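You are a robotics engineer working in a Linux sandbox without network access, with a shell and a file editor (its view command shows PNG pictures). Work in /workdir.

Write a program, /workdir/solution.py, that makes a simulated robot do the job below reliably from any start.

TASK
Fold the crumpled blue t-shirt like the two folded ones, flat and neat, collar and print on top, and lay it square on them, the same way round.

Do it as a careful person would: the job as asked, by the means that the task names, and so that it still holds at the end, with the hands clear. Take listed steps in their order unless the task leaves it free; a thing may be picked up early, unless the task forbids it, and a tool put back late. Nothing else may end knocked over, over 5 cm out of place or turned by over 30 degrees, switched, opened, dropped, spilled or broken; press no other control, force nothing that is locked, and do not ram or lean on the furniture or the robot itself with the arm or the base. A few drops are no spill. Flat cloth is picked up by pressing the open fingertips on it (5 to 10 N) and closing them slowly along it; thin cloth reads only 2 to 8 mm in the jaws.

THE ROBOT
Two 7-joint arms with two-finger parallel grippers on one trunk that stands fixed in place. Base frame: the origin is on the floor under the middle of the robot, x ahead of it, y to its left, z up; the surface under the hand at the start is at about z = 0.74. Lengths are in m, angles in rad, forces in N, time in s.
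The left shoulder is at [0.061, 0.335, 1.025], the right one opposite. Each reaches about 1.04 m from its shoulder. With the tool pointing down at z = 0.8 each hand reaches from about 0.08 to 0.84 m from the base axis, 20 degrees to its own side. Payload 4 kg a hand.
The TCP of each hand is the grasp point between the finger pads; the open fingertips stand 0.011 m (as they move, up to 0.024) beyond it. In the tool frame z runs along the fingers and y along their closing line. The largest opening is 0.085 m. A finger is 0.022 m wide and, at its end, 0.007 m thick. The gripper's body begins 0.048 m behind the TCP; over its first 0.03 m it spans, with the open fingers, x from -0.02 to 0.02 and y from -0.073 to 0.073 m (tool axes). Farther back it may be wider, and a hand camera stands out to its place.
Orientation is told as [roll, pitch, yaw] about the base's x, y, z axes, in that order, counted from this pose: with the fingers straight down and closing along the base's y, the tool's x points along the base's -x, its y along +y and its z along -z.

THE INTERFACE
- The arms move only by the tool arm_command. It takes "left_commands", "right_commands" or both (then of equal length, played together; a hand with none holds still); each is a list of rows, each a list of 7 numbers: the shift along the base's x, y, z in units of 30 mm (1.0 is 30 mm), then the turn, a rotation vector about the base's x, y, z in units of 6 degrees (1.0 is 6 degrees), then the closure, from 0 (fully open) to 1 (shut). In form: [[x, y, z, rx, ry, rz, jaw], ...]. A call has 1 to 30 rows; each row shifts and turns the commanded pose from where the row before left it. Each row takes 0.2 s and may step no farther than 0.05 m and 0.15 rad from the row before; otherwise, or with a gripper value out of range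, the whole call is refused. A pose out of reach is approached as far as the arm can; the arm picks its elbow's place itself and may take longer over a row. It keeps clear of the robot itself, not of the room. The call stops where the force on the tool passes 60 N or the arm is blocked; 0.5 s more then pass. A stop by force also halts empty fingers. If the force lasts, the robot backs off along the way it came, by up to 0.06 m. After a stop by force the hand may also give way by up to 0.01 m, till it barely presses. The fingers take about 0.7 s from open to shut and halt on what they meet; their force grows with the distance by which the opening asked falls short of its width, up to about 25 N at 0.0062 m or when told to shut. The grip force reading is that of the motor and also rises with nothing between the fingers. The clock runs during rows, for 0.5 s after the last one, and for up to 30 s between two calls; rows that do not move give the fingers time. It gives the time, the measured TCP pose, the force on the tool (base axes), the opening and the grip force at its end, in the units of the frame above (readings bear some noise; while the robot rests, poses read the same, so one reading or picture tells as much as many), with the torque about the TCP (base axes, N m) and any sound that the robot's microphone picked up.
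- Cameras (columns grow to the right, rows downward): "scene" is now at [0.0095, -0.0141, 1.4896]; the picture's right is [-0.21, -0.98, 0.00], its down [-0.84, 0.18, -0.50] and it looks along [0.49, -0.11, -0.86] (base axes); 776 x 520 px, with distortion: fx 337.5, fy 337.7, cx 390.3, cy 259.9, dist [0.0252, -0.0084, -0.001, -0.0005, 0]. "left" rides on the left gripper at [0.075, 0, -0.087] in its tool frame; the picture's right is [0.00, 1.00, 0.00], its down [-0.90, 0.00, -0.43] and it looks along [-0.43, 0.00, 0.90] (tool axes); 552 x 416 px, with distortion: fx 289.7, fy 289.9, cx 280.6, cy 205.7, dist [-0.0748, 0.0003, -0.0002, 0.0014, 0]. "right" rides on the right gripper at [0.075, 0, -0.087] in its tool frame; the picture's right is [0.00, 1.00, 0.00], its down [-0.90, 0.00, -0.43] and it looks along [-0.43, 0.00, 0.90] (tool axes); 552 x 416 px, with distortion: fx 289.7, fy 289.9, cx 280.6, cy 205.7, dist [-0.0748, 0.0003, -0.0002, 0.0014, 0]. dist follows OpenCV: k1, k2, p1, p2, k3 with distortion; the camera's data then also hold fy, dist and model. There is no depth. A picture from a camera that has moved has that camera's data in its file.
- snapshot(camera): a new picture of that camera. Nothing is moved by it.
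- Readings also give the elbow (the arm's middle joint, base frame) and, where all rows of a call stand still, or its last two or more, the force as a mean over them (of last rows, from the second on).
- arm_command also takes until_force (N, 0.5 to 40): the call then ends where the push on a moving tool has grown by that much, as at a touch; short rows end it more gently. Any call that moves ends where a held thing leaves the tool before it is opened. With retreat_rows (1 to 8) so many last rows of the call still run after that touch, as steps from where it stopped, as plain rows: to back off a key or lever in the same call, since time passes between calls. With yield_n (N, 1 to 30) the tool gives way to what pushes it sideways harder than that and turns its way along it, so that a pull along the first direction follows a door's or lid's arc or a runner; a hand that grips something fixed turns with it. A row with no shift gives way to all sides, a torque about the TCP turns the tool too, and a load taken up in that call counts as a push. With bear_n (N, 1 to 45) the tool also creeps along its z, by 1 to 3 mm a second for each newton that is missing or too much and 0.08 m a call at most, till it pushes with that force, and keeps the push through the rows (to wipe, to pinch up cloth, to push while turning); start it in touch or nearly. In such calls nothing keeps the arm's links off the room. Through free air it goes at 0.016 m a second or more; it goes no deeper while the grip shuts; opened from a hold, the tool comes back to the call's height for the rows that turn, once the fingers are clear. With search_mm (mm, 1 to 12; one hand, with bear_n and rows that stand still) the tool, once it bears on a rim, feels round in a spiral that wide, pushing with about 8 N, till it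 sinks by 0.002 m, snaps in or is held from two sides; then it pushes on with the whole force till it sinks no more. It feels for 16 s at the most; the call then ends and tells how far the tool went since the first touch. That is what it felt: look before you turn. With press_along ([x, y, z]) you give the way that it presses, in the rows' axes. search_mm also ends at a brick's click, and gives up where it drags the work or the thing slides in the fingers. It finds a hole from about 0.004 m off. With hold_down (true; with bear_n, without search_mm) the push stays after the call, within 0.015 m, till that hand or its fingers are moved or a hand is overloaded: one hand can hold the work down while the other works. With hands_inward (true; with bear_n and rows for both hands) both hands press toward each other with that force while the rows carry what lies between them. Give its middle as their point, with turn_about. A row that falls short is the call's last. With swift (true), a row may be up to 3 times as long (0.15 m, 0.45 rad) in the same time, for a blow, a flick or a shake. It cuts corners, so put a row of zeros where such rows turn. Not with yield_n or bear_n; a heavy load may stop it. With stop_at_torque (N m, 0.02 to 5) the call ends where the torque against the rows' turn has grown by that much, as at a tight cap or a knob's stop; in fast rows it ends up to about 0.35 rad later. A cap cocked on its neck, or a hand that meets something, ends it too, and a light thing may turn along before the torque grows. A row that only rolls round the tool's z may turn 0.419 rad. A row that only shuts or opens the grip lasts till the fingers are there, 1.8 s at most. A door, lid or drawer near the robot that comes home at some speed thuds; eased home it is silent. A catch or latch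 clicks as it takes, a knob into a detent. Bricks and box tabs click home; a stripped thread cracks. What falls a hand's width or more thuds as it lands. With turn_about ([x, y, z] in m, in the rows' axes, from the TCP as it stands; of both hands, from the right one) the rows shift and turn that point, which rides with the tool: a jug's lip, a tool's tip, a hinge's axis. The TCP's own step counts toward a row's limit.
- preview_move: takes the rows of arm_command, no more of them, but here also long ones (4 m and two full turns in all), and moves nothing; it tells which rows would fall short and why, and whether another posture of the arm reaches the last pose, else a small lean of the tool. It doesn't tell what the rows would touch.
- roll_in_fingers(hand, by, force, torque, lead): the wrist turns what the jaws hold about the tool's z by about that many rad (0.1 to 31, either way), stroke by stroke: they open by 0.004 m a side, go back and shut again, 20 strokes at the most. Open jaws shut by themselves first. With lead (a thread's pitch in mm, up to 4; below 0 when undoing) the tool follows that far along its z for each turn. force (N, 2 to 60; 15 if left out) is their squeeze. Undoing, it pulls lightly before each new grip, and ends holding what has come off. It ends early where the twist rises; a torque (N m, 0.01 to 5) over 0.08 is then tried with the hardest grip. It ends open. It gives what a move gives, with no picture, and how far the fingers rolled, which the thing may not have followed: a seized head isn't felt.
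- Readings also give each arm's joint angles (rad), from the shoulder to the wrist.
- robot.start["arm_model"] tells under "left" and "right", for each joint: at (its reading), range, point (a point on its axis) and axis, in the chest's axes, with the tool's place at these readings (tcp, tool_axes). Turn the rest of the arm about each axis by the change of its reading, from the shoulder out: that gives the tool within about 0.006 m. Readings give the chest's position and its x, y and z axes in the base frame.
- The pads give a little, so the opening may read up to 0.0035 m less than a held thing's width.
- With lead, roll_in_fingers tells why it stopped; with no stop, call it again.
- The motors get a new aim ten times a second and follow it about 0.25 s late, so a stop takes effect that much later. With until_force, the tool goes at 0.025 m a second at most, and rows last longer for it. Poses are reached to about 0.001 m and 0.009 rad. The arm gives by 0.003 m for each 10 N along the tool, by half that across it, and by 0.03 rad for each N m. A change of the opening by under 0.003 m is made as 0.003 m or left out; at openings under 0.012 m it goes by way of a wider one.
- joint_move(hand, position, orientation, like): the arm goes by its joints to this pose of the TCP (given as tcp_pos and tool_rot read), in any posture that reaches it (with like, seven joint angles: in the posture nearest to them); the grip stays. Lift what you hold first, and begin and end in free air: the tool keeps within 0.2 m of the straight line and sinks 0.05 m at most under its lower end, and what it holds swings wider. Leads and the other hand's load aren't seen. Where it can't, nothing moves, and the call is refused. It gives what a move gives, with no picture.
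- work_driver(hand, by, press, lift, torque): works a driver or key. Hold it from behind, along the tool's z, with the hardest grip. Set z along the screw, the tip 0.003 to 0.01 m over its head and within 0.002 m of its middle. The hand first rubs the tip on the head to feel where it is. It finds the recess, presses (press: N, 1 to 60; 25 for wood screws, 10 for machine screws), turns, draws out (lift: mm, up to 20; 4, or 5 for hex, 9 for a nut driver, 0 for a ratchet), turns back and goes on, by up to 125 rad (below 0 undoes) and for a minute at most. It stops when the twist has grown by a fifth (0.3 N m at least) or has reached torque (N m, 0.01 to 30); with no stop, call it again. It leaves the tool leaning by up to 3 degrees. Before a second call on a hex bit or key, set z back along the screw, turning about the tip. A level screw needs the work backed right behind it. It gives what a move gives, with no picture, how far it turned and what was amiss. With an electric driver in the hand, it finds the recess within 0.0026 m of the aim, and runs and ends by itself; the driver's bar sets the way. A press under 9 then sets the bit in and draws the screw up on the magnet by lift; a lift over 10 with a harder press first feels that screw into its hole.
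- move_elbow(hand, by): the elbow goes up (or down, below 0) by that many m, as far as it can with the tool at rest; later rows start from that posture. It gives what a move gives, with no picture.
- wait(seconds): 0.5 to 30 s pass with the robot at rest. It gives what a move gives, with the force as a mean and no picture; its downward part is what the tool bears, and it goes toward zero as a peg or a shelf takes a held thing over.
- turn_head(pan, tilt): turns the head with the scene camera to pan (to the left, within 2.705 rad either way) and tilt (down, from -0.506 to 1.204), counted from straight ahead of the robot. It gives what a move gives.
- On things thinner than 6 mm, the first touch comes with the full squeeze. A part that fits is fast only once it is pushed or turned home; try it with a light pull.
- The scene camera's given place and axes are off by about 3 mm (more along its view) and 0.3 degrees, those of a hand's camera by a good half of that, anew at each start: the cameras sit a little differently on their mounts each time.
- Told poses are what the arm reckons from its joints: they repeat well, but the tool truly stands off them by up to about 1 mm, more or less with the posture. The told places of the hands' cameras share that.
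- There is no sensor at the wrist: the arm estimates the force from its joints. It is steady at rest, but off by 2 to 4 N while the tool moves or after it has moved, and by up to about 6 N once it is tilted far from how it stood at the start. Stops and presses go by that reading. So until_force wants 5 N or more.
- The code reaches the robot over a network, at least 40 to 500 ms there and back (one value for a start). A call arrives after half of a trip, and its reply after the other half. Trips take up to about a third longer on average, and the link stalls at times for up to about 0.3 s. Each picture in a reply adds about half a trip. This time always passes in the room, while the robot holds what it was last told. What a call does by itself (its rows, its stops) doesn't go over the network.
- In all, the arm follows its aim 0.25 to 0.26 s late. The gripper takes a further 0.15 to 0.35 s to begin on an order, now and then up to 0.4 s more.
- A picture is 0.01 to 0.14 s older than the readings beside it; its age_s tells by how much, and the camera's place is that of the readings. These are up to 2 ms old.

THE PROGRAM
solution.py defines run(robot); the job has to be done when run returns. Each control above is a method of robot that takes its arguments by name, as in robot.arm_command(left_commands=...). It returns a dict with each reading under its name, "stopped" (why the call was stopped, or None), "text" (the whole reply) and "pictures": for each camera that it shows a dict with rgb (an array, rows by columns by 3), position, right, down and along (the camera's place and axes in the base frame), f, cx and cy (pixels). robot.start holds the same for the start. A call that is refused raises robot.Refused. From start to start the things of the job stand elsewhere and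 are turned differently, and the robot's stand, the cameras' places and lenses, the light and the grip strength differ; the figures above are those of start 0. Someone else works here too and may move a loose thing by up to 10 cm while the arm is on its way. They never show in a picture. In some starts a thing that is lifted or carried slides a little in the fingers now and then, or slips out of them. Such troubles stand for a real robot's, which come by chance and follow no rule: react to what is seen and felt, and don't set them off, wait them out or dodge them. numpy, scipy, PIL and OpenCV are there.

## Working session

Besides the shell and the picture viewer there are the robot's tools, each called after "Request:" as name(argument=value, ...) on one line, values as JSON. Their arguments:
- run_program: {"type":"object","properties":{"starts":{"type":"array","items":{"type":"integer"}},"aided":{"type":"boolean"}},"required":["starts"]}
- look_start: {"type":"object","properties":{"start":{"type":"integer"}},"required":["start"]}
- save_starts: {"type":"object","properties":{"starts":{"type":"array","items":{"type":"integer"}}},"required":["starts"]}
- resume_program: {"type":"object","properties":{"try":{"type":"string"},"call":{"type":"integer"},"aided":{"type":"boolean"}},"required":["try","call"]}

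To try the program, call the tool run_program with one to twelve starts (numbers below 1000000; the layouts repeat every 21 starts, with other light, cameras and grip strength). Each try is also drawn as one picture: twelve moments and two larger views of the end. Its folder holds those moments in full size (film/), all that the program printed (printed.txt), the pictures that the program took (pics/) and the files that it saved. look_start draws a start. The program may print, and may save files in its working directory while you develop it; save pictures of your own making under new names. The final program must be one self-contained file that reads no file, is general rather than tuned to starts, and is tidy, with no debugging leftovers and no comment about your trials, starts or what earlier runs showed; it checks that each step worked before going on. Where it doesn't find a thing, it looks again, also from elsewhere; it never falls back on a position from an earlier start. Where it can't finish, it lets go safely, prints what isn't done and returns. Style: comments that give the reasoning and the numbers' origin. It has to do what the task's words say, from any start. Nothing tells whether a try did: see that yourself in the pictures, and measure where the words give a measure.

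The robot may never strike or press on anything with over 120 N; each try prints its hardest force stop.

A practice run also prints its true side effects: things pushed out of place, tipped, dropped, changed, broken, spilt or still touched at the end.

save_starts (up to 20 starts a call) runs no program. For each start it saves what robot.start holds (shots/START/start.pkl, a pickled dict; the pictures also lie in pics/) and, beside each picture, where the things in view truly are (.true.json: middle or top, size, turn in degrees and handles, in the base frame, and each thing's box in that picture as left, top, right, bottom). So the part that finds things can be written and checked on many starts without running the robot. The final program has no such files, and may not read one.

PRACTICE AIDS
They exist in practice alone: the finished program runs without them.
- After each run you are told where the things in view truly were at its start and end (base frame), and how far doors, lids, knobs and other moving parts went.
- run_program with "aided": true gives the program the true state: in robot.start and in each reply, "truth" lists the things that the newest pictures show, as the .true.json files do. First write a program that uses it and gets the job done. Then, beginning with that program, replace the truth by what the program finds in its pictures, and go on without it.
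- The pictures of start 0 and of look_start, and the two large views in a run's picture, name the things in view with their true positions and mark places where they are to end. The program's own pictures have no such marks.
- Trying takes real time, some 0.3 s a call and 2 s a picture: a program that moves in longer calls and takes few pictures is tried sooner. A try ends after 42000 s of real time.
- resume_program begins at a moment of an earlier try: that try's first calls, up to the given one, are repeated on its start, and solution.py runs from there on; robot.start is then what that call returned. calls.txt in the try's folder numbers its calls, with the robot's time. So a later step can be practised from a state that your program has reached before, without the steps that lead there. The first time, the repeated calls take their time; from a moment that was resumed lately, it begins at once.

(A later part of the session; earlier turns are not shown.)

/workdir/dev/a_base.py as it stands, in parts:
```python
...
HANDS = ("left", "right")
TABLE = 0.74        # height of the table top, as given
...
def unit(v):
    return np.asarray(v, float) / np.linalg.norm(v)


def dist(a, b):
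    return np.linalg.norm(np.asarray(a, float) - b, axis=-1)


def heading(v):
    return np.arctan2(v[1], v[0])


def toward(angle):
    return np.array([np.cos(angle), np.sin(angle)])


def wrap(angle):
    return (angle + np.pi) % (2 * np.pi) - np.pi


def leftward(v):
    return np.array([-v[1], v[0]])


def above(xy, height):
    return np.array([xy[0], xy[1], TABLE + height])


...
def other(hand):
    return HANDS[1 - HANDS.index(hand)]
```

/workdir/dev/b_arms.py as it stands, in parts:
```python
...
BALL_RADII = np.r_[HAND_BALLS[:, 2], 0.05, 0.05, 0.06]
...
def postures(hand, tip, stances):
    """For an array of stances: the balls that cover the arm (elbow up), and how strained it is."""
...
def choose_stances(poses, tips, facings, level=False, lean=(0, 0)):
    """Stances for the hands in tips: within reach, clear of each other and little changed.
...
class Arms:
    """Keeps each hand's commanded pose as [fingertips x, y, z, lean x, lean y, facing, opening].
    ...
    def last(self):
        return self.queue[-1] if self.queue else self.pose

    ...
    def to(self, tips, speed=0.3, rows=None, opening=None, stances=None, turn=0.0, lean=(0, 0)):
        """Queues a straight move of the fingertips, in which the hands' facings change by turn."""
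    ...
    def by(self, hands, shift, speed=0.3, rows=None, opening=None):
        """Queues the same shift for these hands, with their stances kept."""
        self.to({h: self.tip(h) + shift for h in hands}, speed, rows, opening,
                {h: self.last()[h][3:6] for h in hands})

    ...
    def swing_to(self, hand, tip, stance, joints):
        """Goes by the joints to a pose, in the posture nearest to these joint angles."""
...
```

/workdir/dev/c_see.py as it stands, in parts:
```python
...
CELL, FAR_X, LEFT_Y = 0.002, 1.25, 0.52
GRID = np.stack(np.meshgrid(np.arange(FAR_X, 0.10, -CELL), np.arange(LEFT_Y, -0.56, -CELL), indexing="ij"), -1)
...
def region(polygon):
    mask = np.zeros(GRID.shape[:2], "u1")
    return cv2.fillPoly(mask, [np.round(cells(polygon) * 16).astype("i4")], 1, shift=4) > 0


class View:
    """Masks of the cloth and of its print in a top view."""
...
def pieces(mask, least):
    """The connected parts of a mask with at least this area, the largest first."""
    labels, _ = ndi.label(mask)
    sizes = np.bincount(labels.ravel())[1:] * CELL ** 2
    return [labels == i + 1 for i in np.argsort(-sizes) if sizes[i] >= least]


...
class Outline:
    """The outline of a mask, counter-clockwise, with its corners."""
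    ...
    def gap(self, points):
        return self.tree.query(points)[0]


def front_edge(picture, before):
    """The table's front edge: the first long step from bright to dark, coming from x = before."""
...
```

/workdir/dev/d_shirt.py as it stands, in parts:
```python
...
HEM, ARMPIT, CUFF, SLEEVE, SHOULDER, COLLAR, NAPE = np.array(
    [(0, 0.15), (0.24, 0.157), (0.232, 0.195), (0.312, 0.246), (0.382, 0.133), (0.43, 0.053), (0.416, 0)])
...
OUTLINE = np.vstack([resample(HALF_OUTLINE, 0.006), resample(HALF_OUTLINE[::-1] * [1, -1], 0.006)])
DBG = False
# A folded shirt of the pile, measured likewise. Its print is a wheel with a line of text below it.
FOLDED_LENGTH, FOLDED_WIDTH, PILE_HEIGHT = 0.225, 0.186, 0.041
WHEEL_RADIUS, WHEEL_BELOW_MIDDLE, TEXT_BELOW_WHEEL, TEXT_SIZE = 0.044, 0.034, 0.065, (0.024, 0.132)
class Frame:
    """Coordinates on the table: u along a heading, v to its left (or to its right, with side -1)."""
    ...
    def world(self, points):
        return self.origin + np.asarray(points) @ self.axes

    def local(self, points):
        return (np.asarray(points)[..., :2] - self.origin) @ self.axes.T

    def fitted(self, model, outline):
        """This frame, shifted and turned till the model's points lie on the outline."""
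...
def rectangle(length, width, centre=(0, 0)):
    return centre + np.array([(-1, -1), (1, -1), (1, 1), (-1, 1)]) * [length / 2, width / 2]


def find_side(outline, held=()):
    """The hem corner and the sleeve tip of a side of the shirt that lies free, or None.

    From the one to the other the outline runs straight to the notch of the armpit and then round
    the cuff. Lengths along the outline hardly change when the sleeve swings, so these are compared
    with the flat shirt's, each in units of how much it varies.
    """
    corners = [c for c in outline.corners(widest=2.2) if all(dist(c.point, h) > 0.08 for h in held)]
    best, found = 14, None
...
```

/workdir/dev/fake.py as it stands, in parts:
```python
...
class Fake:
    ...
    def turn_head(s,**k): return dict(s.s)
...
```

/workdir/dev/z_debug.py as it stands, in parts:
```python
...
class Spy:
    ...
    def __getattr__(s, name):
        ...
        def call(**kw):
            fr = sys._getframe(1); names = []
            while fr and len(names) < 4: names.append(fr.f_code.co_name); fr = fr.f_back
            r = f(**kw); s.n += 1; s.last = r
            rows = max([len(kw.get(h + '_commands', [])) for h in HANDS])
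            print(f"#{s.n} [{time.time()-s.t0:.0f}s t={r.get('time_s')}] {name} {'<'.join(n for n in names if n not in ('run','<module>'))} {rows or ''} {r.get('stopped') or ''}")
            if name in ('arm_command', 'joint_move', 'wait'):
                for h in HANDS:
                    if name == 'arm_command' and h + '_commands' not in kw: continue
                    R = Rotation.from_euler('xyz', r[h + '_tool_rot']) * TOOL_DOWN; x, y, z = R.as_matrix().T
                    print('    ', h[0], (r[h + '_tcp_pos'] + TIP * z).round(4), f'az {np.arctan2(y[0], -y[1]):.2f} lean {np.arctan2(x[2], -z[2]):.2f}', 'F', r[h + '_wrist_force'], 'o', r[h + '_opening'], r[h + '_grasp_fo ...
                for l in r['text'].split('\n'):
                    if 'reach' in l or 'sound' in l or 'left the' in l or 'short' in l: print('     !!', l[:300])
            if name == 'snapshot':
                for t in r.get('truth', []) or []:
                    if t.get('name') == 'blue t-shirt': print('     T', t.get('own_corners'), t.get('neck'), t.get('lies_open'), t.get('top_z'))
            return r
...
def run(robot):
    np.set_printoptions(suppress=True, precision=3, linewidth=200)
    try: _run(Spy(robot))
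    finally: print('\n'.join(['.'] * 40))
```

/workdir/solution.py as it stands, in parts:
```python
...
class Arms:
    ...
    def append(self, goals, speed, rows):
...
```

View /workdir/dev/m.jpg

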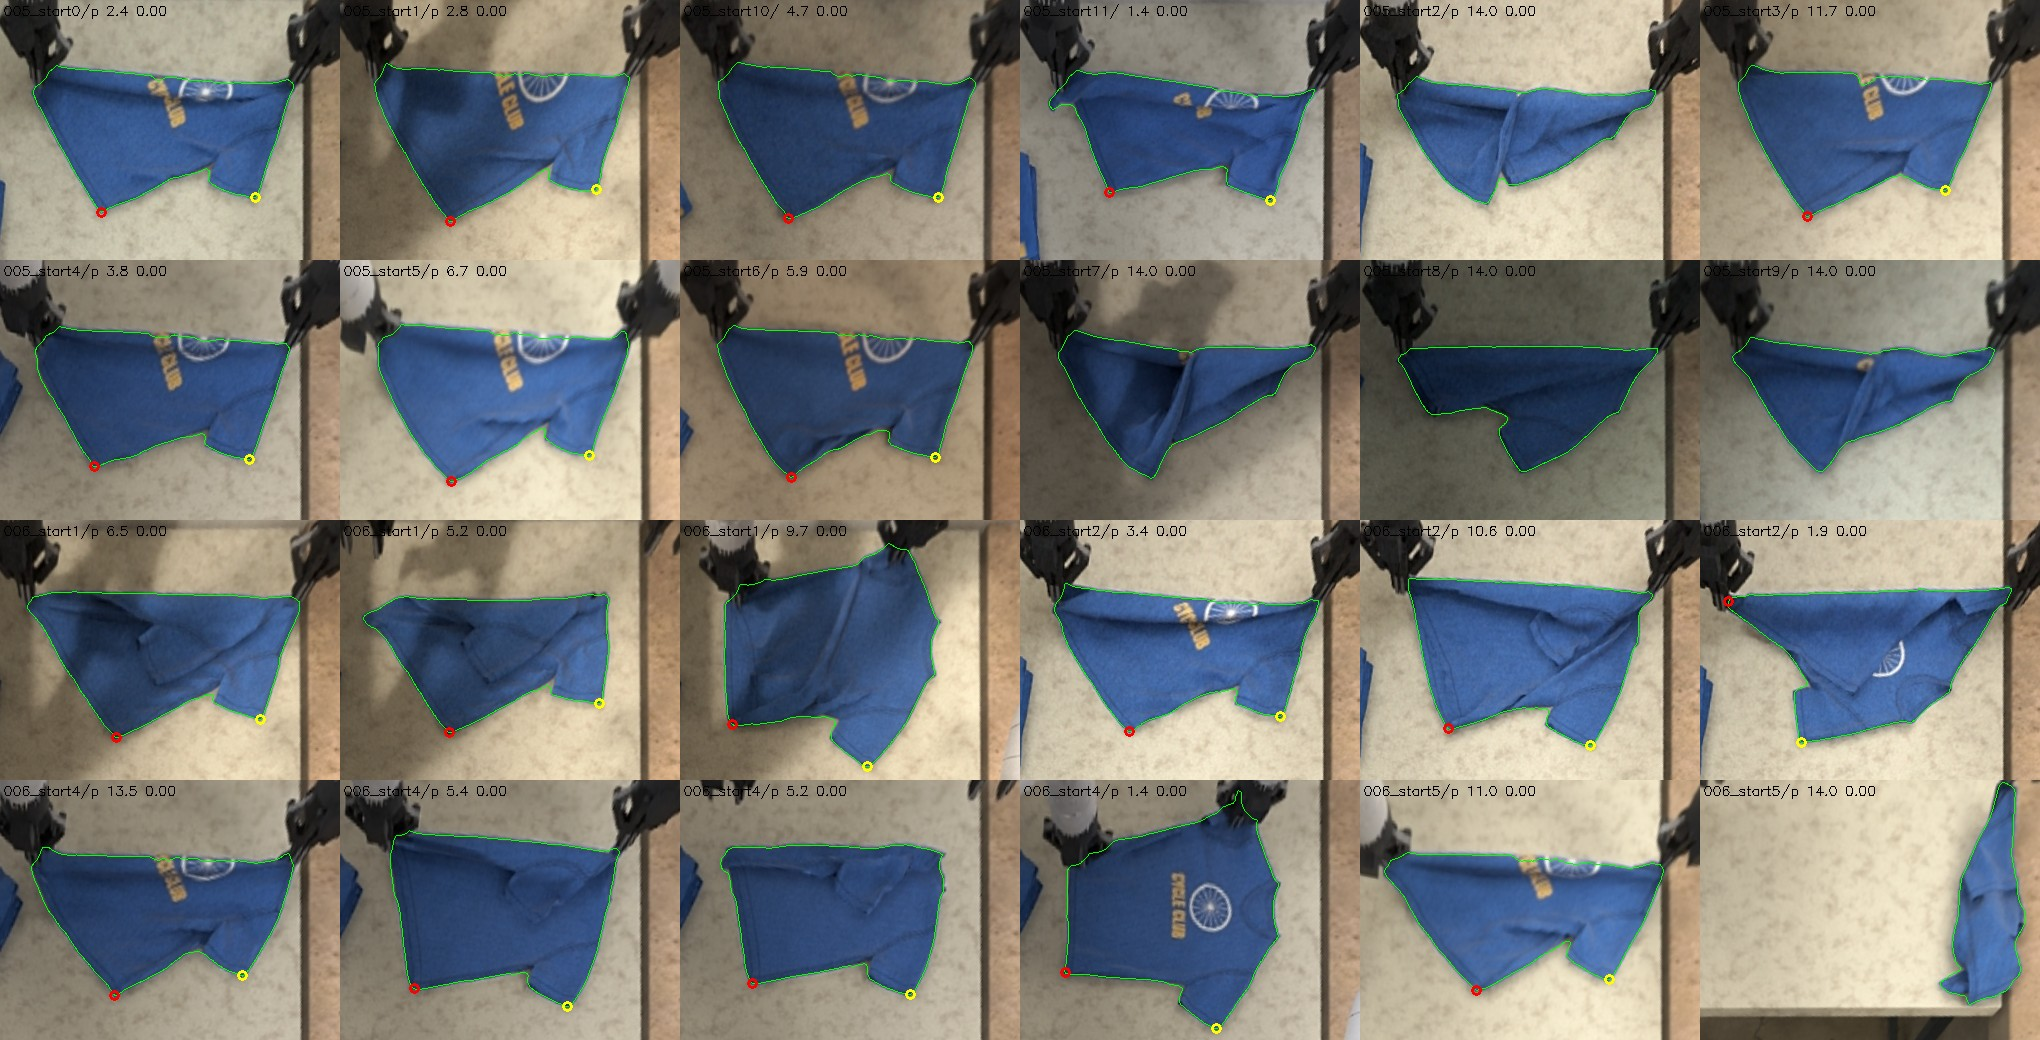

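```bash
cd /workdir; python3 - <<'E'
s=open('dev/d_shirt.py').read()
a=s.index('def find_side')
s=s[:a]+'''def find_side(outline):
    """The hem corner and the sleeve tip of a side of the shirt that lies free, or None.

    From the one to the other the outline runs straight to the notch of the armpit and then round
    the cuff. These lengths and angles are compared with those of a side that lies loosely, each in
    units of how much it varies there. Of two good sides the one nearer to the robot is taken.
    """
    def depth(part, way):
        return way * (part - part[0]) @ leftward(unit(part[-1] - part[0]))

    sides = []
    for hem, sleeve in itertools.permutations(outline.corners(widest=2.3), 2):
        for way in (1, -1):
            steps = way * (sleeve.index - hem.index) % len(outline.edge)
            if not 0.28 < steps * CELL < 0.46:
                continue
            path = outline.edge[(hem.index + way * np.arange(steps + 1)) % len(outline.edge)]
            notch = int(np.clip(np.argmax(depth(path, way)), 5, steps - 5))
            seen, usual, spread = np.array([
                (dist(hem.point, sleeve.point), 0.30, 0.025),
                (notch * CELL, 0.22, 0.025),                            # side seam
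                (np.abs(depth(path[:notch], way)).max(), 0.004, 0.008),  # its bow
                (depth(path, way)[notch], 0.06, 0.015),                 # depth of the armpit
                ((steps - notch) * CELL, 0.128, 0.02),                  # round the cuff
                (-depth(path[notch:], way).min(), 0.018, 0.01),         # the cuff's corner
                (hem.angle, 1.8, 0.25),
                (sleeve.angle, 1.9, 0.25)]).T
            error = np.sum(((seen - usual) / spread) ** 2)
            if error < 16:      # twice the number of measures
                sides.append((error + 30 * path[:, 0].mean(), hem, sleeve))
    return min(sides, key=lambda side: side[0])[1:] if sides else None


def find_print(view, near=None):
    """The frame of a folded shirt that lies print up in this view, u toward its collar, or None."""
    ground = cv2.medianBlur(np.clip(view.red, 1, 255).astype("u1"), 31)
    light = (np.clip(view.red / ground - 1, 0, 2) / 2 + ~view.blue) * view.cloth
    size = int(0.06 / CELL)
    off_rim = np.abs(CELL * np.hypot(*np.mgrid[-size:size + 1, -size:size + 1]) - WHEEL_RADIUS)
    rim, beside = off_rim < 0.003, np.abs(off_rim - 0.009) < 0.002
    score = cv2.filter2D(light.astype("f4"), -1, (rim / rim.sum() - beside / beside.sum()).astype("f4"))
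    if near is not None:
        score[dist(GRID, near) > 0.15] = 0
    peak = (score > 0.9 * score.max()) & (dist(GRID, GRID.reshape(-1, 2)[score.argmax()]) < 0.01)
    if score.max() < 0.5:       # a whole rim scores over 1
        return None
    wheel = GRID[peak].mean(0)
    letters = GRID[view.yellow & (dist(GRID, wheel) < 0.11)]
    if len(letters) < 60:       # the whole line covers about 400 cells
        return None

    def on_line(angle):
        u, v = (2 * (Frame(wheel, angle).local(letters) + [TEXT_BELOW_WHEEL, 0]) / TEXT_SIZE).T
        return np.sum(np.exp(-u ** 2 - v ** 8))

    angle = max(heading(wheel - letters.mean(0)) + np.arange(-0.4, 0.4, 0.005), key=on_line)
    return Frame(wheel + WHEEL_BELOW_MIDDLE * toward(angle), angle)


def seen_on_table(picture, points):
    """Where points in the air appear in a top view of the table."""
    eye, points = np.asarray(picture["position"]), np.asarray(points)
    return (eye + (points - eye) * (eye[2] - TABLE) / (eye[2] - points[..., 2:]))[..., :2]

'''
s=s.replace("DBG = False\n","")
open('dev/d_shirt.py','w').write(s)
E
cat > dev/e_job.py <<'E'

# ---------------------------------------------------------------- the job

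PARK = {"left": np.array([0.42, 0.22, 1.12]), "right": np.array([0.40, -0.45, 1.10])}
PARK_JOINTS = {"left": [0.8, 0.1, 0.6, 1.9, 0, 1.2, 0], "right": [-0.6, 0.1, -0.5, 1.9, 0, 1.2, 0]}
PINCH_GAP = 0.04
INSET = 0.015
FOLD_V = 0.091
FOLD_U = 0.205


class Setback(Exception):
    """A step did not come out as it should."""


class Job:
    def __init__(self, robot):
        self.robot, self.arms = robot, Arms(robot)
        self.pile = self.front = self.picture = self.view = None

    # ------------------------------------------------------------ looking

    def snapshot(self, camera="scene"):
        self.picture = self.robot.snapshot(camera=camera)["pictures"][camera]
        return self.picture

    def survey(self):
        for hand in ("right", "left"):
            self.arms.swing_to(hand, PARK[hand], [0.25, 0, 0], PARK_JOINTS[hand])
        self.robot.turn_head(pan=-0.2, tilt=0.85)
        self.pile = find_print(View(self.snapshot(), PILE_HEIGHT))
        self.front = front_edge(self.picture, self.pile.origin[0])
        print("pile", self.pile.origin, np.degrees(self.pile.angle), "front", self.front)

    def look(self, fresh=True, height=0.004):
        if fresh:
            self.snapshot()
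        self.view = View(self.picture, height)
        corners = self.pile.world(rectangle(FOLDED_LENGTH + 0.02, FOLDED_WIDTH + 0.03))
        box = np.vstack([corners, seen_on_table(self.picture, [above(c, PILE_HEIGHT) for c in corners])])
        hidden = region(cv2.convexHull(box.astype("f4"))[:, 0])
        parts = pieces(self.view.cloth & ~hidden & (GRID[..., 1] > -0.53), 0.004)
        if not parts:
            raise Setback("the shirt is not in sight")
        return Outline(parts[0])

    # ------------------------------------------------------------ gripping

    def holding(self):
        return [h for h in HANDS if self.arms.pose[h][6] == 0 and self.arms.opening(h) > 0.0008]

    def play(self, hands=()):
        done = self.arms.run()
        if not done:
            raise Setback("a move was cut short")
        if not set(hands) <= set(self.holding()):
            raise Setback("the cloth is not in the fingers")

    def pinch(self, spots, facings, gap=PINCH_GAP, depth=0.002):
        arms = self.arms
        stances = choose_stances(arms.last(), {h: above(spots[h], 0) for h in spots}, facings, level=True)

        def step(height, **how):
            arms.to({h: above(spots[h], height + 0.010 * np.sin(dist(stances[h][:2], 0))) for h in spots},
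                    stances=stances, **how)

        step(0.06, speed=0.6, opening=gap)
        step(0.011, rows=1)
        step(-depth, rows=1)
        step(-depth - 0.001, rows=1)
        for k, opening in enumerate(np.linspace(gap, 0.013, 4)[1:]):
            step(-depth + 0.001 * (-1) ** k, rows=1, opening=opening)
        arms.by(spots, 0, rows=1, opening=0.0)
        arms.by(spots, 0, rows=1)
        self.play(spots)

    def pinch_corners(self, corners):
        self.pinch({h: c.point + INSET * c.inward for h, c in corners.items()},
                   {h: heading(c.inward) for h, c in corners.items()})

    def let_go(self, hands, gap=PINCH_GAP, lift=0.07):
        self.arms.by(hands, 0, rows=1, opening=gap)
        self.arms.by(hands, [0, 0, lift], speed=0.4)

    def put_down(self, hands):
        arms = self.arms
        if hands:
            arms.to({h: above(arms.tip(h), min(arms.tip(h)[2] - TABLE, 0.025)) for h in hands})
            self.let_go(hands, lift=0.1)

    def park(self, hands=HANDS):
        self.arms.to({h: PARK[h] for h in hands}, 0.6, stances={h: [0.25, 0, 0] for h in hands})

    def carry(self, tips, **how):
        """Moves both hands; they turn with the line between them."""
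        before = self.arms.tip("left") - self.arms.tip("right")
        turn = wrap(heading(np.subtract(tips["left"], tips["right"])) - heading(before))
        self.arms.to(tips, turn=turn, **how)

    # ------------------------------------------------------------ unfolding

    def take_ends(self, shirt):
        arms = self.arms
        self.pinch_corners({"right": min(shirt.corners(widest=3), key=lambda c: c.angle)})
        x = max(self.front + 0.17, 0.45)
        arms.by(["right"], [0, 0, 0.1])
        arms.to({"right": (x, -0.03, TABLE + 0.51)}, 0.4, turn=-arms.last()["right"][5])
        arms.by(["right"], [0, -0.01, -0.01], rows=1)
        arms.to({"right": (x, -0.12, TABLE + 0.40)}, 0.4)
        arms.to({"right": (x, -0.41, TABLE + 0.16)}, 0.4)
        self.play(["right"])
        cloth = self.look().points
        end = cloth[np.argmax(cloth[:, 1])]
        inward = unit(cloth[dist(cloth, end) < 0.03].mean(0) - end)
        self.pinch({"left": end + INSET * inward}, {"left": heading(inward)})

    def stretch_and_lay(self):
        arms = self.arms
        x = max(self.front + 0.05, 0.36)

        def pair(x, height, span):
            return {"left": above((x, -0.2 + span / 2), height), "right": above((x, -0.2 - span / 2), height)}

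        span = min(dist(arms.tip("left"), arms.tip("right")) + 0.01, 0.5)
        self.carry(pair(x, 0.42, span), speed=0.35)
        self.play(HANDS)
        self.carry(pair(x, 0.42, 0.54), speed=0.05)
        arms.run(until_force=5)
        span = dist(arms.tip("left"), arms.tip("right")) - 0.015
        print("span", span)
        drop = np.clip(0.79 - span, 0.3, 0.42)
        self.carry(pair(x + 0.01, drop, span))
        self.carry(pair(x + drop + 0.03, 0.04, span))
        self.play(HANDS)

    def take_side(self, side):
        """Takes the hem corner and the sleeve tip; gives the hand that has the hem."""
        hem_hand = "left" if side[0].point[1] > side[1].point[1] else "right"
        if self.holding():
            self.put_down(self.holding())
            self.play()
            shirt = self.look()
            side = find_side(shirt) or [min(shirt.corners(), key=lambda c: dist(c.point, old.point)) for old in side]
        self.pinch_corners({hem_hand: side[0], other(hem_hand): side[1]})
        return hem_hand

    def lay_by_side(self, hem_hand):
        way = 1 if hem_hand == "right" else -1      # the collar lies toward +y or -y
        x = np.clip(self.front + 0.27, 0.59, 0.76)
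        frame = Frame((x, -0.225 - way * COLLAR[0] / 2), way * np.pi / 2, -way)
        hem, sleeve = frame.world([HEM + [0.008, -0.012], SLEEVE - [0.003, 0.015]])
        span, lead = dist(hem, sleeve), sleeve[0] - hem[0]

        def hold(height, back, ahead):
            rise = min(0.04, lead - ahead)
            along = np.sqrt(span ** 2 - ahead ** 2 - rise ** 2)
            tip = sleeve - [back, 0]
            return {other(hem_hand): above(tip, height), hem_hand: above(tip - [ahead, way * along], height - rise)}

        self.arms.by(HANDS, [0, 0, 0.1])
        self.carry(hold(0.33, 0.48, 0))
        self.carry(hold(0.51, 0.535, 0))
        self.carry(hold(0.49, 0.535, 0), rows=2)
        self.carry(hold(0.06, 0.07, lead - 0.04))
        self.carry(hold(0.02, 0, lead), speed=0.2)
        self.play(HANDS)
        return frame

    def check_flat(self, frame, shirt):
        hands = [seen_on_table(self.picture, self.arms.tip(h)) for h in HANDS]
        model = OUTLINE[OUTLINE[:, 1] < 0.11]
        frame = frame.fitted(model, shirt)
        gaps = shirt.gap(frame.world(model))
        lettering = (self.view.yellow & shirt.mask).sum()
        print("flat", frame.origin, np.degrees(frame.angle), "gaps", np.percentile(gaps, [50, 90, 100]), "yellow", lettering,
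              "held", frame.local([self.arms.tip(h) for h in HANDS]).ravel(), "area", shirt.area)
        return frame if gaps.max() < 0.02 and lettering < 50 else None

    def unfold(self):
        shirt, regrips = self.look(fresh=False), 0
        for _ in range(8):
            try:
                side = find_side(shirt)
                if side:
                    frame = self.lay_by_side(self.take_side(side))
                    shirt = self.look()
                    frame = self.check_flat(frame, shirt)
                    if frame:
                        return frame
                    continue
                if len(self.holding()) == 2 and regrips < 2:
                    regrips += 1
                    hand = HANDS[regrips - 1]
                    self.put_down([hand])
                    self.play()
                    self.pinch_corners({hand: min(self.look().corners(), key=lambda c: c.point[0])})
                else:
                    regrips = 0
                    if self.holding():
                        self.clear()
                        shirt = self.look()
                    self.take_ends(shirt)
                self.stretch_and_lay()
            except Setback as trouble:
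                print("Setback:", trouble)
                self.clear()
            shirt = self.look()
        raise Setback("the shirt would not lie flat")

    def clear(self):
        arms = self.arms
        held = self.holding()
        if held and max(arms.tip(h)[2] for h in held) > TABLE + 0.1:
            shift = np.array([self.front + 0.3, -0.2]) - np.mean([arms.tip(h)[:2] for h in held], 0)
            arms.to({h: above(arms.tip(h)[:2] + shift, arms.tip(h)[2] - TABLE) for h in held})
        self.put_down(held)
        arms.by(HANDS, [0, 0, 0.05], opening=PINCH_GAP)
        self.park()
        arms.run()

    # ------------------------------------------------------------ folding

    def fold_over(self, frame, axis, line, landing):
        """Carries what the hands hold over the line (u or v = line) to its mirror image."""
        arms = self.arms
        start = {h: frame.local(arms.tip(h)) for h in HANDS}
        for angle in np.linspace(0, np.pi, 7)[1:]:
            tips = {}
            for hand, point in start.items():
                reach, point = point[axis] - line, point.copy()
                point[axis] = line + reach * np.cos(angle)
                tips[hand] = above(frame.world(point), landing + 0.7 * abs(reach) * np.sin(angle))
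            arms.to(tips, 0.2)
        self.play(HANDS)
        self.let_go(HANDS)
        self.park()
        self.play()

    def edge_at(self, frame, shirt, axis, sign, between):
        """How far the shirt reaches along +-u or +-v, over this range of the other coordinate."""
        edge = frame.local(shirt.edge)
        part = edge[(edge[:, 1 - axis] > between[0]) & (edge[:, 1 - axis] < between[1]), axis]
        return np.median(part[sign * (part - part.mean()) > 0])

    def fold(self, frame):
        hem_hand = "left" if frame.axes[0, 1] < 0 else "right"
        self.fold_over(frame, 1, FOLD_V, 0.012)
        shirt = self.look()
        frame = frame.fitted(OUTLINE[OUTLINE[:, 1] < 0.06], shirt)
        far = [self.edge_at(frame, shirt, 1, 1, r) for r in ((0.02, 0.1), (0.16, 0.24), (0.3, 0.38))]
        print("first fold", np.array(far))
        corners = [min(shirt.corners(), key=lambda c: dist(c.point, frame.world(p * [1, -1]))) for p in (HEM, SLEEVE)]
        self.pinch_corners({hem_hand: corners[0], other(hem_hand): corners[1]})
        self.fold_over(frame, 1, -FOLD_V, 0.014)
        shirt = self.look()
        sides = np.array([[self.edge_at(frame, shirt, 1, s, r) for r in ((0.02, 0.1), (0.16, 0.24), (0.3, 0.38))] for s in (1, -1)])
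        hem = [self.edge_at(frame, shirt, 0, -1, r) for r in ((0.04, 0.08), (-0.08, -0.04))]
        print("second fold", sides.ravel(), np.array(hem), frame.local(shirt.edge)[:, 0].max())
        self.peek(frame.world((0.2, 0)))
        far_hand = other(hem_hand)
        along = frame.angle
        self.pinch({far_hand: frame.world((hem[0] + 0.008, sides[0, 0] - 0.02)), hem_hand: frame.world((hem[1] + 0.008, sides[1, 0] + 0.02))},
                   {h: along + np.pi / 2 for h in HANDS}, depth=0.001)
        self.fold_over(frame, 0, FOLD_U - 0.002, 0.025)
        shirt = self.look(height=0.01)
        sides = np.array([[self.edge_at(frame, shirt, 1, s, r) for r in ((0.22, 0.27), (0.33, 0.38))] for s in (1, -1)])
        ends = [self.edge_at(frame, shirt, 0, -1, r) for r in ((0.04, 0.08), (-0.08, -0.04))]
        print("half fold", sides.ravel(), np.array(ends), frame.local(shirt.edge)[:, 0].max())
        self.peek(frame.world((0.3, 0)))
        self.pile = find_print(View(self.snapshot(), PILE_HEIGHT), self.pile.origin) or self.pile
        self.pinch({far_hand: frame.world((ends[0] + 0.008, sides[0, 0] - 0.02)), hem_hand: frame.world((ends[1] + 0.008, sides[1, 0] + 0.02))},
                   {h: along + np.pi / 2 for h in HANDS}, gap=0.05, depth=0.0)
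        self.transfer(frame)

    def peek(self, at):
        self.arms.to({"right": above(at - [0.12, 0], 0.33)}, 0.6, stances={"right": [0.44, 0, 0]}, opening=0.07)
        self.arms.run()
        self.robot.snapshot(camera="right")

    def transfer(self, frame):
        arms, pile = self.arms, self.pile
        span = dist(arms.tip("left"), arms.tip("right"))
        middle = (arms.tip("left") + arms.tip("right"))[:2] / 2
        across = unit((arms.tip("left") - arms.tip("right"))[:2])

        def hold(at, height, angle):
            return {h: above(at + s * span / 2 * toward(angle), height) for h, s in zip(HANDS, (1, -1))}

        angle = heading(across)
        self.carry(hold(middle + 0.05 * frame.axes[0], 0.1, angle), speed=0.2)
        self.carry(hold(middle + 0.1 * frame.axes[0], 0.3, angle), speed=0.25)
        final = pile.angle + np.pi / 2
        start = pile.world((FOLDED_LENGTH / 2 + 0.03, 0))
        self.carry(hold((middle + start) / 2, 0.31, angle + wrap(final - angle) * 0.6), speed=0.25)
        self.carry(hold(start, 0.29, final), speed=0.25, lean=0.4 * pile.axes[0])
        self.play(HANDS)
        self.snapshot()
        lean = 0.9 * pile.axes[0]
        self.carry(hold(pile.world((FOLDED_LENGTH / 2 - 0.01, 0)), PILE_HEIGHT + 0.205, final), speed=0.15, lean=0.5 * lean)
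        self.carry(hold(pile.world((-FOLDED_LENGTH / 2 + 0.04, 0)), PILE_HEIGHT + 0.04, final), speed=0.15, lean=lean)
        self.carry(hold(pile.world((-FOLDED_LENGTH / 2 + 0.018, 0)), PILE_HEIGHT + 0.015, final), speed=0.1, lean=lean)
        self.play(HANDS)
        self.snapshot()
        arms.by(HANDS, 0, rows=1, opening=0.03)
        arms.by(HANDS, np.r_[-0.05 * pile.axes[0], 0.02], speed=0.15)
        arms.by(HANDS, [0, 0, 0.12])
        self.park()
        self.play()
        self.snapshot()
        self.peek(pile.origin)


def run(robot):
    job = Job(robot)
    job.survey()
    try:
        job.fold(job.unfold())
    except Setback as trouble:
        print("Not done:", trouble)
        job.clear()
E
cat > dev/mk.sh <<'E'
cd /workdir; cat dev/a_base.py dev/b_arms.py dev/c_see.py dev/d_shirt.py dev/e_job.py "$@" > solution.py
E
python3 - <<'E'
s=open('/workdir/dev/z_debug.py').read()
s=s.replace("""f'az {np.arctan2(y[0], -y[1]):.2f} lean {np.arctan2(x[2], -z[2]):.2f}'""","""f'face {np.arctan2(y[0], -y[1]):.2f} z {z[0]:.2f},{z[1]:.2f}'""")
s=s.replace("finally: print('\\n'.join(['.'] * 40))","finally: print('\\n'.join([' ' * 150] * 40))")
open('/workdir/dev/z_debug.py','w').write(s)
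E
sh dev/mk.sh dev/z_debug.py; R=runs/006_start4/pics; python3 - <<'E'
# face-down stand-in picture for the dry run: paint over the print
import cv2,shutil,numpy as np
R='/workdir/runs/006_start4/pics/'
im=cv2.imread(R+'031_scene.png'); f=im.astype(float); b=(f[...,0]>1.4*f[...,2]).astype('u1')
from scipy import ndimage as ndi
lab,n=ndi.label(b); big=lab==np.argmax(np.bincount(lab.ravel())[1:])+1
h=ndi.binary_erosion(ndi.binary_fill_holes(big),iterations=6); im[h]=np.median(im[big],0); cv2.imwrite('/tmp/fd.png',im); shutil.copy(R+'031_scene.json','/tmp/fd.json')
E
python3 dev/fake.py 4 $R/006_scene.png $R/010_scene.png $R/023_scene.png $R/025_scene.png /tmp/fd.png $R/034_scene.png 2>&1 | grep -v '^ *$' | cut -c1-130 | sed 's/F \[.*//'
```

```text
#1 [0s t=0.0] joint_move swing_to<survey  
     l [0.449 0.098 1.07 ] face 3.14 z 0.00,-0.00 
     r [ 0.4  -0.45  1.1 ] face -0.00 z 0.25,-0.00 
#2 [0s t=0.0] joint_move swing_to<survey  
     l [0.42 0.22 1.12] face -0.00 z 0.25,-0.00 
     r [ 0.4  -0.45  1.1 ] face -0.00 z 0.25,-0.00 
#3 [0s t=0.0] turn_head survey  
#4 [0s t=0.0] snapshot snapshot<survey  
pile [0.711 0.193] -20.088470624476873 front 0.39599999999999924
#5 [0s t=3.6] arm_command play<pinch<pinch_corners 13 
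     r [ 0.643 -0.027  0.739] face 0.99 z 0.00,0.00 
#6 [0s t=7.8] arm_command play<take_ends<unfold 16 
     r [ 0.566 -0.41   0.9  ] face -0.00 z -0.00,-0.00 
#7 [0s t=7.8] snapshot snapshot<look<take_ends<unfold  
#8 [1s t=11.6] arm_command play<pinch<take_ends 14 
     l [ 0.513 -0.016  0.739] face -1.76 z -0.00,-0.00 
#9 [1s t=14.0] arm_command play<stretch_and_lay<unfold 7 
     l [0.446 0.019 1.16 ] face -1.89 z 0.08,-0.08 
     r [ 0.446 -0.419  1.16 ] face -0.13 z -0.00,-0.00 
#10 [1s t=16.2] arm_command stretch_and_lay<unfold 6 
     l [0.446 0.07  1.16 ] face -1.90 z 0.08,-0.00 
     r [ 0.446 -0.47   1.16 ] face -0.13 z 0.08,-0.00 
span 0.525
#11 [1s t=19.2] arm_command play<stretch_and_lay<unfold 10 
     l [0.776 0.062 0.78 ] face -1.90 z 0.24,-0.08 
     r [ 0.776 -0.463  0.78 ] face -0.13 z 0.16,-0.00 
#12 [1s t=19.2] snapshot snapshot<look<unfold  
#13 [1s t=21.0] arm_command play<take_side<unfold 4 
     l [0.776 0.062 0.865] face -1.90 z 0.24,-0.08 
     r [ 0.776 -0.463  0.865] face -0.13 z 0.16,-0.00 
#14 [1s t=21.0] snapshot snapshot<look<take_side<unfold  
#15 [1s t=24.6] arm_command play<pinch<pinch_corners 13 
     l [ 0.566 -0.031  0.739] face -0.53 z 0.00,-0.00 
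     r [ 0.545 -0.334  0.739] face 0.30 z -0.00,-0.00 
#16 [2s t=31.0] arm_command play<lay_by_side<unfold 27 
     l [ 0.804 -0.018  0.76 ] face -0.18 z 0.39,-0.16 
     r [ 0.897 -0.319  0.76 ] face 0.61 z 0.46,-0.00 
#17 [2s t=31.0] snapshot snapshot<look<unfold  
flat [0.727 0.027] -92.56280554202517 gaps [0.003 0.006 0.039] yellow 0 held [0.042 0.079 0.338 0.186] area 0.12975599999999998
#18 [2s t=32.8] arm_command play<take_side<unfold 4 
     l [ 0.804 -0.018  0.86 ] face -0.18 z 0.39,-0.16 
     r [ 0.897 -0.319  0.86 ] face 0.61 z 0.46,-0.00 
#19 [2s t=32.8] snapshot snapshot<look<take_side<unfold  
#20 [2s t=36.2] arm_command play<pinch<pinch_corners 12 
     l [0.592 0.018 0.739] face -0.84 z 0.00,-0.00 
     r [ 0.483 -0.27   0.739] face 0.15 z 0.00,-0.00 
#21 [2s t=42.6] arm_command play<lay_by_side<unfold 27 
     l [ 0.804 -0.018  0.76 ] face -0.20 z 0.39,-0.16 
     r [ 0.897 -0.319  0.76 ] face 0.75 z 0.46,-0.00 
#22 [2s t=42.6] snapshot snapshot<look<unfold  
flat [0.729 0.024] -93.37489847281742 gaps [0.002 0.011 0.059] yellow 58 held [0.038 0.077 0.333 0.188] area 0.095568
#23 [2s t=44.4] arm_command play<take_side<unfold 4 
     l [ 0.804 -0.018  0.86 ] face -0.20 z 0.39,-0.16 
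     r [ 0.897 -0.319  0.86 ] face 0.75 z 0.46,-0.00 
#24 [2s t=44.4] snapshot snapshot<look<take_side<unfold  
#25 [3s t=47.8] arm_command play<pinch<pinch_corners 12 
     l [0.592 0.018 0.739] face -0.84 z 0.00,-0.00 
     r [ 0.483 -0.27   0.739] face 0.15 z -0.00,-0.00 
#26 [3s t=54.2] arm_command play<lay_by_side<unfold 27 
     l [ 0.804 -0.018  0.76 ] face -0.20 z 0.39,-0.16 
     r [ 0.897 -0.319  0.76 ] face 0.75 z 0.46,-0.00 
#27 [3s t=54.2] snapshot snapshot<look<unfold  
flat [0.729 0.024] -93.37489847281742 gaps [0.002 0.011 0.059] yellow 58 held [0.038 0.077 0.333 0.188] area 0.095568
#28 [3s t=56.0] arm_command play<take_side<unfold 4 
     l [ 0.804 -0.018  0.86 ] face -0.20 z 0.39,-0.16 
     r [ 0.897 -0.319  0.86 ] face 0.75 z 0.46,-0.00 
#29 [3s t=56.0] snapshot snapshot<look<take_side<unfold  
#30 [3s t=59.4] arm_command play<pinch<pinch_corners 12 
     l [0.592 0.018 0.739] face -0.84 z 0.00,-0.00 
     r [ 0.483 -0.27   0.739] face 0.15 z -0.00,-0.00 
#31 [4s t=65.8] arm_command play<lay_by_side<unfold 27 
     l [ 0.804 -0.018  0.76 ] face -0.20 z 0.39,-0.16 
     r [ 0.897 -0.319  0.76 ] face 0.75 z 0.46,-0.00 
#32 [4s t=65.8] snapshot snapshot<look<unfold  
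flat [0.729 0.024] -93.37489847281742 gaps [0.002 0.011 0.059] yellow 58 held [0.038 0.077 0.333 0.188] area 0.095568
#33 [4s t=67.6] arm_command play<take_side<unfold 4 
     l [ 0.804 -0.018  0.86 ] face -0.20 z 0.39,-0.16 
     r [ 0.897 -0.319  0.86 ] face 0.75 z 0.46,-0.00 
#34 [4s t=67.6] snapshot snapshot<look<take_side<unfold  
#35 [4s t=71.0] arm_command play<pinch<pinch_corners 12 
     l [0.592 0.018 0.739] face -0.84 z -0.00,-0.00 
     r [ 0.483 -0.27   0.739] face 0.15 z -0.00,-0.00 
#36 [4s t=77.4] arm_command play<lay_by_side<unfold 27 
     l [ 0.804 -0.018  0.76 ] face -0.20 z 0.39,-0.16 
     r [ 0.897 -0.319  0.76 ] face 0.75 z 0.46,-0.00 
#37 [4s t=77.4] snapshot snapshot<look<unfold  
flat [0.729 0.024] -93.37489847281742 gaps [0.002 0.011 0.059] yellow 58 held [0.038 0.077 0.333 0.188] area 0.095568
#38 [4s t=79.2] arm_command play<take_side<unfold 4 
     l [ 0.804 -0.018  0.86 ] face -0.20 z 0.39,-0.16 
     r [ 0.897 -0.319  0.86 ] face 0.75 z 0.46,-0.00 
#39 [4s t=79.2] snapshot snapshot<look<take_side<unfold  
#40 [5s t=82.6] arm_command play<pinch<pinch_corners 12 
     l [0.592 0.018 0.739] face -0.84 z -0.00,-0.00 
     r [ 0.483 -0.27   0.739] face 0.15 z -0.00,-0.00 
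#41 [5s t=89.0] arm_command play<lay_by_side<unfold 27 
     l [ 0.804 -0.018  0.76 ] face -0.20 z 0.39,-0.16 
     r [ 0.897 -0.319  0.76 ] face 0.75 z 0.46,-0.00 
#42 [5s t=89.0] snapshot snapshot<look<unfold  
flat [0.729 0.024] -93.37489847281742 gaps [0.002 0.011 0.059] yellow 58 held [0.038 0.077 0.333 0.188] area 0.095568
#43 [5s t=90.8] arm_command play<take_side<unfold 4 
     l [ 0.804 -0.018  0.86 ] face -0.20 z 0.39,-0.16 
     r [ 0.897 -0.319  0.86 ] face 0.75 z 0.46,-0.00 
#44 [5s t=90.8] snapshot snapshot<look<take_side<unfold  
#45 [5s t=94.2] arm_command play<pinch<pinch_corners 12 
     l [0.592 0.018 0.739] face -0.84 z -0.00,-0.00 
     r [ 0.483 -0.27   0.739] face 0.15 z -0.00,-0.00 
#46 [6s t=100.6] arm_command play<lay_by_side<unfold 27 
     l [ 0.804 -0.018  0.76 ] face -0.20 z 0.39,-0.16 
     r [ 0.897 -0.319  0.76 ] face 0.75 z 0.46,-0.00 
#47 [6s t=100.6] snapshot snapshot<look<unfold  
flat [0.729 0.024] -93.37489847281742 gaps [0.002 0.011 0.059] yellow 58 held [0.038 0.077 0.333 0.188] area 0.095568
Not done: the shirt would not lie flat
#48 [6s t=103.6] arm_command clear 10 
     l [0.42 0.22 1.12] face 0.00 z 0.25,-0.00 
     r [ 0.4  -0.45  1.1 ] face 0.00 z 0.25,-0.00 
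```

```bash
cd /workdir; python3 - <<'E'
s=open('dev/e_job.py').read()
s=s.replace('''        self.pinch_corners({"right": min(shirt.corners(widest=3), key=lambda c: c.angle)})
''','''        tip = min(shirt.corners(widest=3), key=lambda c: c.angle)
        self.pinch({"right": tip.point + INSET * tip.inward}, {"right": 0.0})
''')
s=s.replace('''{"left": heading(inward)})''','''{"left": 0.0})''')
s=s.replace('''        hands = [seen_on_table(self.picture, self.arms.tip(h)) for h in HANDS]
        model = OUTLINE[OUTLINE[:, 1] < 0.11]
        frame = frame.fitted(model, shirt)
        gaps = shirt.gap(frame.world(model))
''','''        model = OUTLINE[OUTLINE[:, 1] < 0.12]
        frame = frame.fitted(model[model[:, 1] < 0.06], shirt)
        model = model[self.in_sight(frame.world(model))]
        frame = frame.fitted(model, shirt)
        gaps = shirt.gap(frame.world(model))
''')
s=s.replace('''    # ------------------------------------------------------------ gripping
''','''    def in_sight(self, points):
        """Which of these points on the table the arms do not hide in the newest picture."""
        eye = np.asarray(self.picture["position"])
        rays = np.c_[points, np.full(len(points), TABLE)] - eye
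        rays /= dist(rays, 0)[:, None]
        clear = np.ones(len(points), bool)
        for hand, pose in self.arms.pose.items():
            balls = postures(hand, pose[:3], pose[None, 3:6])[0][0] - eye
            clear &= (dist(np.cross(rays[:, None], balls), 0) > BALL_RADII + 0.02).all(1)
        return clear

    # ------------------------------------------------------------ gripping
''')
open('dev/e_job.py','w').write(s)
E
sh dev/mk.sh dev/z_debug.py; R=runs/006_start4/pics;python3 dev/fake.py 4 $R/006_scene.png $R/010_scene.png $R/023_scene.png $R/025_scene.png /tmp/fd.png $R/034_scene.png 2>&1 | grep -v '^ *$' | cut -c1-160 | sed 's/F \[.*//' | tail -n +34 | head -70
```

```text
     r [ 0.545 -0.334  0.739] face 0.30 z 0.00,-0.00 
#16 [2s t=30.2] arm_command play<lay_by_side<unfold 27 
     l [ 0.804 -0.018  0.76 ] face -0.18 z 0.39,-0.16 
     r [ 0.897 -0.319  0.76 ] face 0.61 z 0.46,-0.00 
#17 [2s t=30.2] snapshot snapshot<look<unfold  
flat [0.728 0.027] -92.75534030219825 gaps [0.003 0.006 0.009] yellow 0 held [0.042 0.078 0.338 0.185] area 0.12975599999999998
#18 [2s t=33.2] arm_command play<fold_over<fold 10 
     l [ 0.83  -0.019  0.752] face -0.18 z 0.46,-0.15 
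     r [ 0.708 -0.31   0.752] face 0.67 z 0.00,-0.00 
#19 [2s t=35.6] arm_command play<fold_over<fold 7 
     l [0.42 0.22 1.12] face 0.00 z 0.25,-0.00 
     r [ 0.4  -0.45  1.1 ] face 0.00 z 0.25,-0.00 
#20 [2s t=35.6] snapshot snapshot<look<fold  
first fold [0.054 0.057 0.069]
#21 [2s t=39.0] arm_command play<pinch<pinch_corners 12 
     l [0.592 0.018 0.739] face -0.84 z -0.00,0.00 
     r [ 0.483 -0.27   0.739] face 0.15 z 0.00,-0.00 
#22 [2s t=42.4] arm_command play<fold_over<fold 12 
     l [0.684 0.013 0.754] face -0.84 z 0.08,0.00 
     r [ 0.757 -0.287  0.754] face 0.15 z 0.08,-0.00 
#23 [2s t=44.8] arm_command play<fold_over<fold 7 
     l [0.42 0.22 1.12] face 0.00 z 0.25,-0.00 
     r [ 0.4  -0.45  1.1 ] face 0.00 z 0.25,-0.00 
#24 [2s t=44.8] snapshot snapshot<look<fold  
second fold [ 0.054  0.057  0.069 -0.15  -0.159 -0.195] [0.111 0.005] 0.42530552117135123
#25 [3s t=46.4] arm_command peek<fold 3 
     r [ 0.598 -0.175  1.07 ] face -0.00 z 0.43,-0.00 
#26 [3s t=46.4] snapshot peek<fold  
#27 [3s t=49.8] arm_command play<pinch<fold 12 
     l [0.599 0.019 0.741] face -0.13 z 0.12,-0.02 
     r [ 0.757 -0.097  0.742] face 0.03 z 0.18,0.01 
#28 [3s t=54.2] arm_command play<fold_over<fold 17 
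     l [ 0.576 -0.36   0.765] face -0.21 z 0.38,-0.38 
     r [ 0.747 -0.264  0.765] face 0.03 z 0.08,0.08 
#29 [3s t=56.8] arm_command play<fold_over<fold 8 
     l [0.42 0.22 1.12] face 0.00 z 0.25,-0.00 
     r [ 0.4  -0.45  1.1 ] face -0.00 z 0.25,-0.00 
#30 [3s t=56.8] snapshot snapshot<look<fold  
half fold [ 0.053  0.065 -0.197 -0.177] [0.116 0.006] 0.4222941703038521
#31 [3s t=58.4] arm_command peek<fold 3 
     r [ 0.592 -0.275  1.07 ] face -0.00 z 0.43,-0.00 
#32 [3s t=58.4] snapshot peek<fold  
#33 [3s t=58.4] snapshot snapshot<fold  
#34 [3s t=61.8] arm_command play<pinch<fold 12 
     l [0.551 0.021 0.741] face -0.07 z -0.00,-0.00 
     r [ 0.754 -0.101  0.743] face 0.03 z 0.18,0.00 
#35 [4s t=66.8] arm_command play<transfer<fold 20 
     l [0.885 0.256 1.03 ] face -1.36 z 0.59,-0.15 
     r [0.804 0.033 1.03 ] face -1.28 z 0.66,-0.00 
#36 [4s t=66.8] snapshot snapshot<transfer<fold  
#37 [4s t=70.6] arm_command play<transfer<fold 14 
     l [0.663 0.337 0.796] face -1.39 z 0.72,0.00 
     r [0.582 0.114 0.796] face -1.17 z 0.71,-0.21 
#38 [4s t=70.6] snapshot snapshot<transfer<fold  
#39 [4s t=73.8] arm_command play<transfer<fold 11 
     l [0.42 0.22 1.12] face 0.00 z 0.25,-0.00 
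     r [ 0.4  -0.45  1.1 ] face -0.00 z 0.25,-0.00 
#40 [4s t=73.8] snapshot snapshot<transfer<fold  
#41 [4s t=76.0] arm_command peek<transfer<fold 6 
     r [0.591 0.193 1.07 ] face -0.00 z 0.43,-0.00 
#42 [4s t=76.0] snapshot peek<transfer<fold  
```

Request:
run_program(starts=[0,4,5,10], aided=true)

```text
start 0: the program ran to its end; ended at 123 s after 35 calls; force stops 0; side effects: none; picture: runs/007_start0/film.png
truly, at the start (base frame, m): blue t-shirt middle [0.405, -0.12, 0.765], its own corners (two of the hem, then the upper outer ends) [[0.338, -0.109, 0.742], [0.399, -0.144, 0.767], [0.397, -0.037, 0.741], [0.37, -0.192, 0.741]], the middle of its top edge [0.487, -0.061, 0.741], 21% lying open; folded blue t-shirt middle [0.44, 0.208, 0.771], turned -90.0 degrees; folded blue t-shirt middle [0.439, 0.199, 0.75], turned -92.0 degrees
truly, at the end (base frame, m): blue t-shirt middle [0.662, -0.259, 0.757], its own corners (two of the hem, then the upper outer ends) [[0.64, -0.181, 0.782], [0.701, -0.371, 0.767], [0.614, -0.301, 0.749], [0.678, -0.282, 0.753]], the middle of its top edge [0.636, -0.377, 0.742], 23% lying open; folded blue t-shirt middle [0.44, 0.208, 0.771], turned -90.0 degrees; folded blue t-shirt middle [0.439, 0.199, 0.75], turned -92.0 degrees

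start 4: the program ran to its end; ended at 140 s after 36 calls; force stops 0; side effects: none; picture: runs/007_start4/film.png
truly, at the start (base frame, m): blue t-shirt middle [0.563, -0.118, 0.765], its own corners (two of the hem, then the upper outer ends) [[0.497, -0.128, 0.742], [0.565, -0.143, 0.767], [0.53, -0.041, 0.741], [0.552, -0.197, 0.741]], the middle of its top edge [0.624, -0.037, 0.741], 21% lying open; folded blue t-shirt middle [0.715, 0.195, 0.771], turned -109.0 degrees; folded blue t-shirt middle [0.71, 0.19, 0.75], turned -112.0 degrees
truly, at the end (base frame, m): blue t-shirt middle [0.702, -0.207, 0.765], its own corners (two of the hem, then the upper outer ends) [[0.601, -0.172, 0.752], [0.652, -0.156, 0.742], [0.672, -0.281, 0.741], [0.684, -0.225, 0.755]], the middle of its top edge [0.712, -0.213, 0.741], 19% lying open; hub axle middle [0.125, -0.58, 0.833], turned 180.0 degrees

start 5: the program ran to its end; ended at 207 s after 59 calls; force stops 0; side effects: none; picture: runs/007_start5/film.png
truly, at the start (base frame, m): blue t-shirt middle [0.681, -0.101, 0.765], its own corners (two of the hem, then the upper outer ends) [[0.62, -0.13, 0.742], [0.69, -0.124, 0.767], [0.628, -0.037, 0.741], [0.693, -0.18, 0.741]], the middle of its top edge [0.716, -0.006, 0.741], 20% lying open; folded blue t-shirt middle [0.685, 0.242, 0.771], turned -82.0 degrees; folded blue t-shirt middle [0.687, 0.239, 0.75], turned -84.0 degrees; hub axle middle [0.225, -0.58, 0.833], turned 180.0 degrees
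truly, at the end (base frame, m): blue t-shirt middle [0.797, -0.174, 0.765], its own corners (two of the hem, then the upper outer ends) [[0.719, -0.181, 0.744], [0.741, -0.234, 0.742], [0.78, -0.196, 0.741], [0.775, -0.137, 0.751]], the middle of its top edge [0.835, -0.151, 0.742], 19% lying open; hub axle middle [0.225, -0.58, 0.833], turned 180.0 degrees; axle block middle [0.225, -0.58, 0.764], turned 180.0 degrees

start 10: the program ran to its end; ended at 186 s after 51 calls; force stops 0; side effects: none; picture: runs/007_start10/film.png
truly, at the start (base frame, m): blue t-shirt middle [0.421, -0.102, 0.765], its own corners (two of the hem, then the upper outer ends) [[0.354, -0.093, 0.742], [0.416, -0.127, 0.767], [0.411, -0.019, 0.741], [0.388, -0.175, 0.741]], the middle of its top edge [0.502, -0.041, 0.741], 21% lying open; folded blue t-shirt middle [0.514, 0.225, 0.771], turned -59.0 degrees; folded blue t-shirt middle [0.516, 0.214, 0.75], turned -62.0 degrees
truly, at the end (base frame, m): blue t-shirt middle [0.633, -0.209, 0.745], its own corners (two of the hem, then the upper outer ends) [[0.48, 0.003, 0.742], [0.741, 0.004, 0.755], [0.821, -0.332, 0.763], [0.403, -0.298, 0.742]], the middle of its top edge [0.643, -0.397, 0.742], 89% lying open; folded blue t-shirt middle [0.514, 0.225, 0.771], turned -59.0 degrees; folded blue t-shirt middle [0.516, 0.214, 0.75], turned -62.0 degrees
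```

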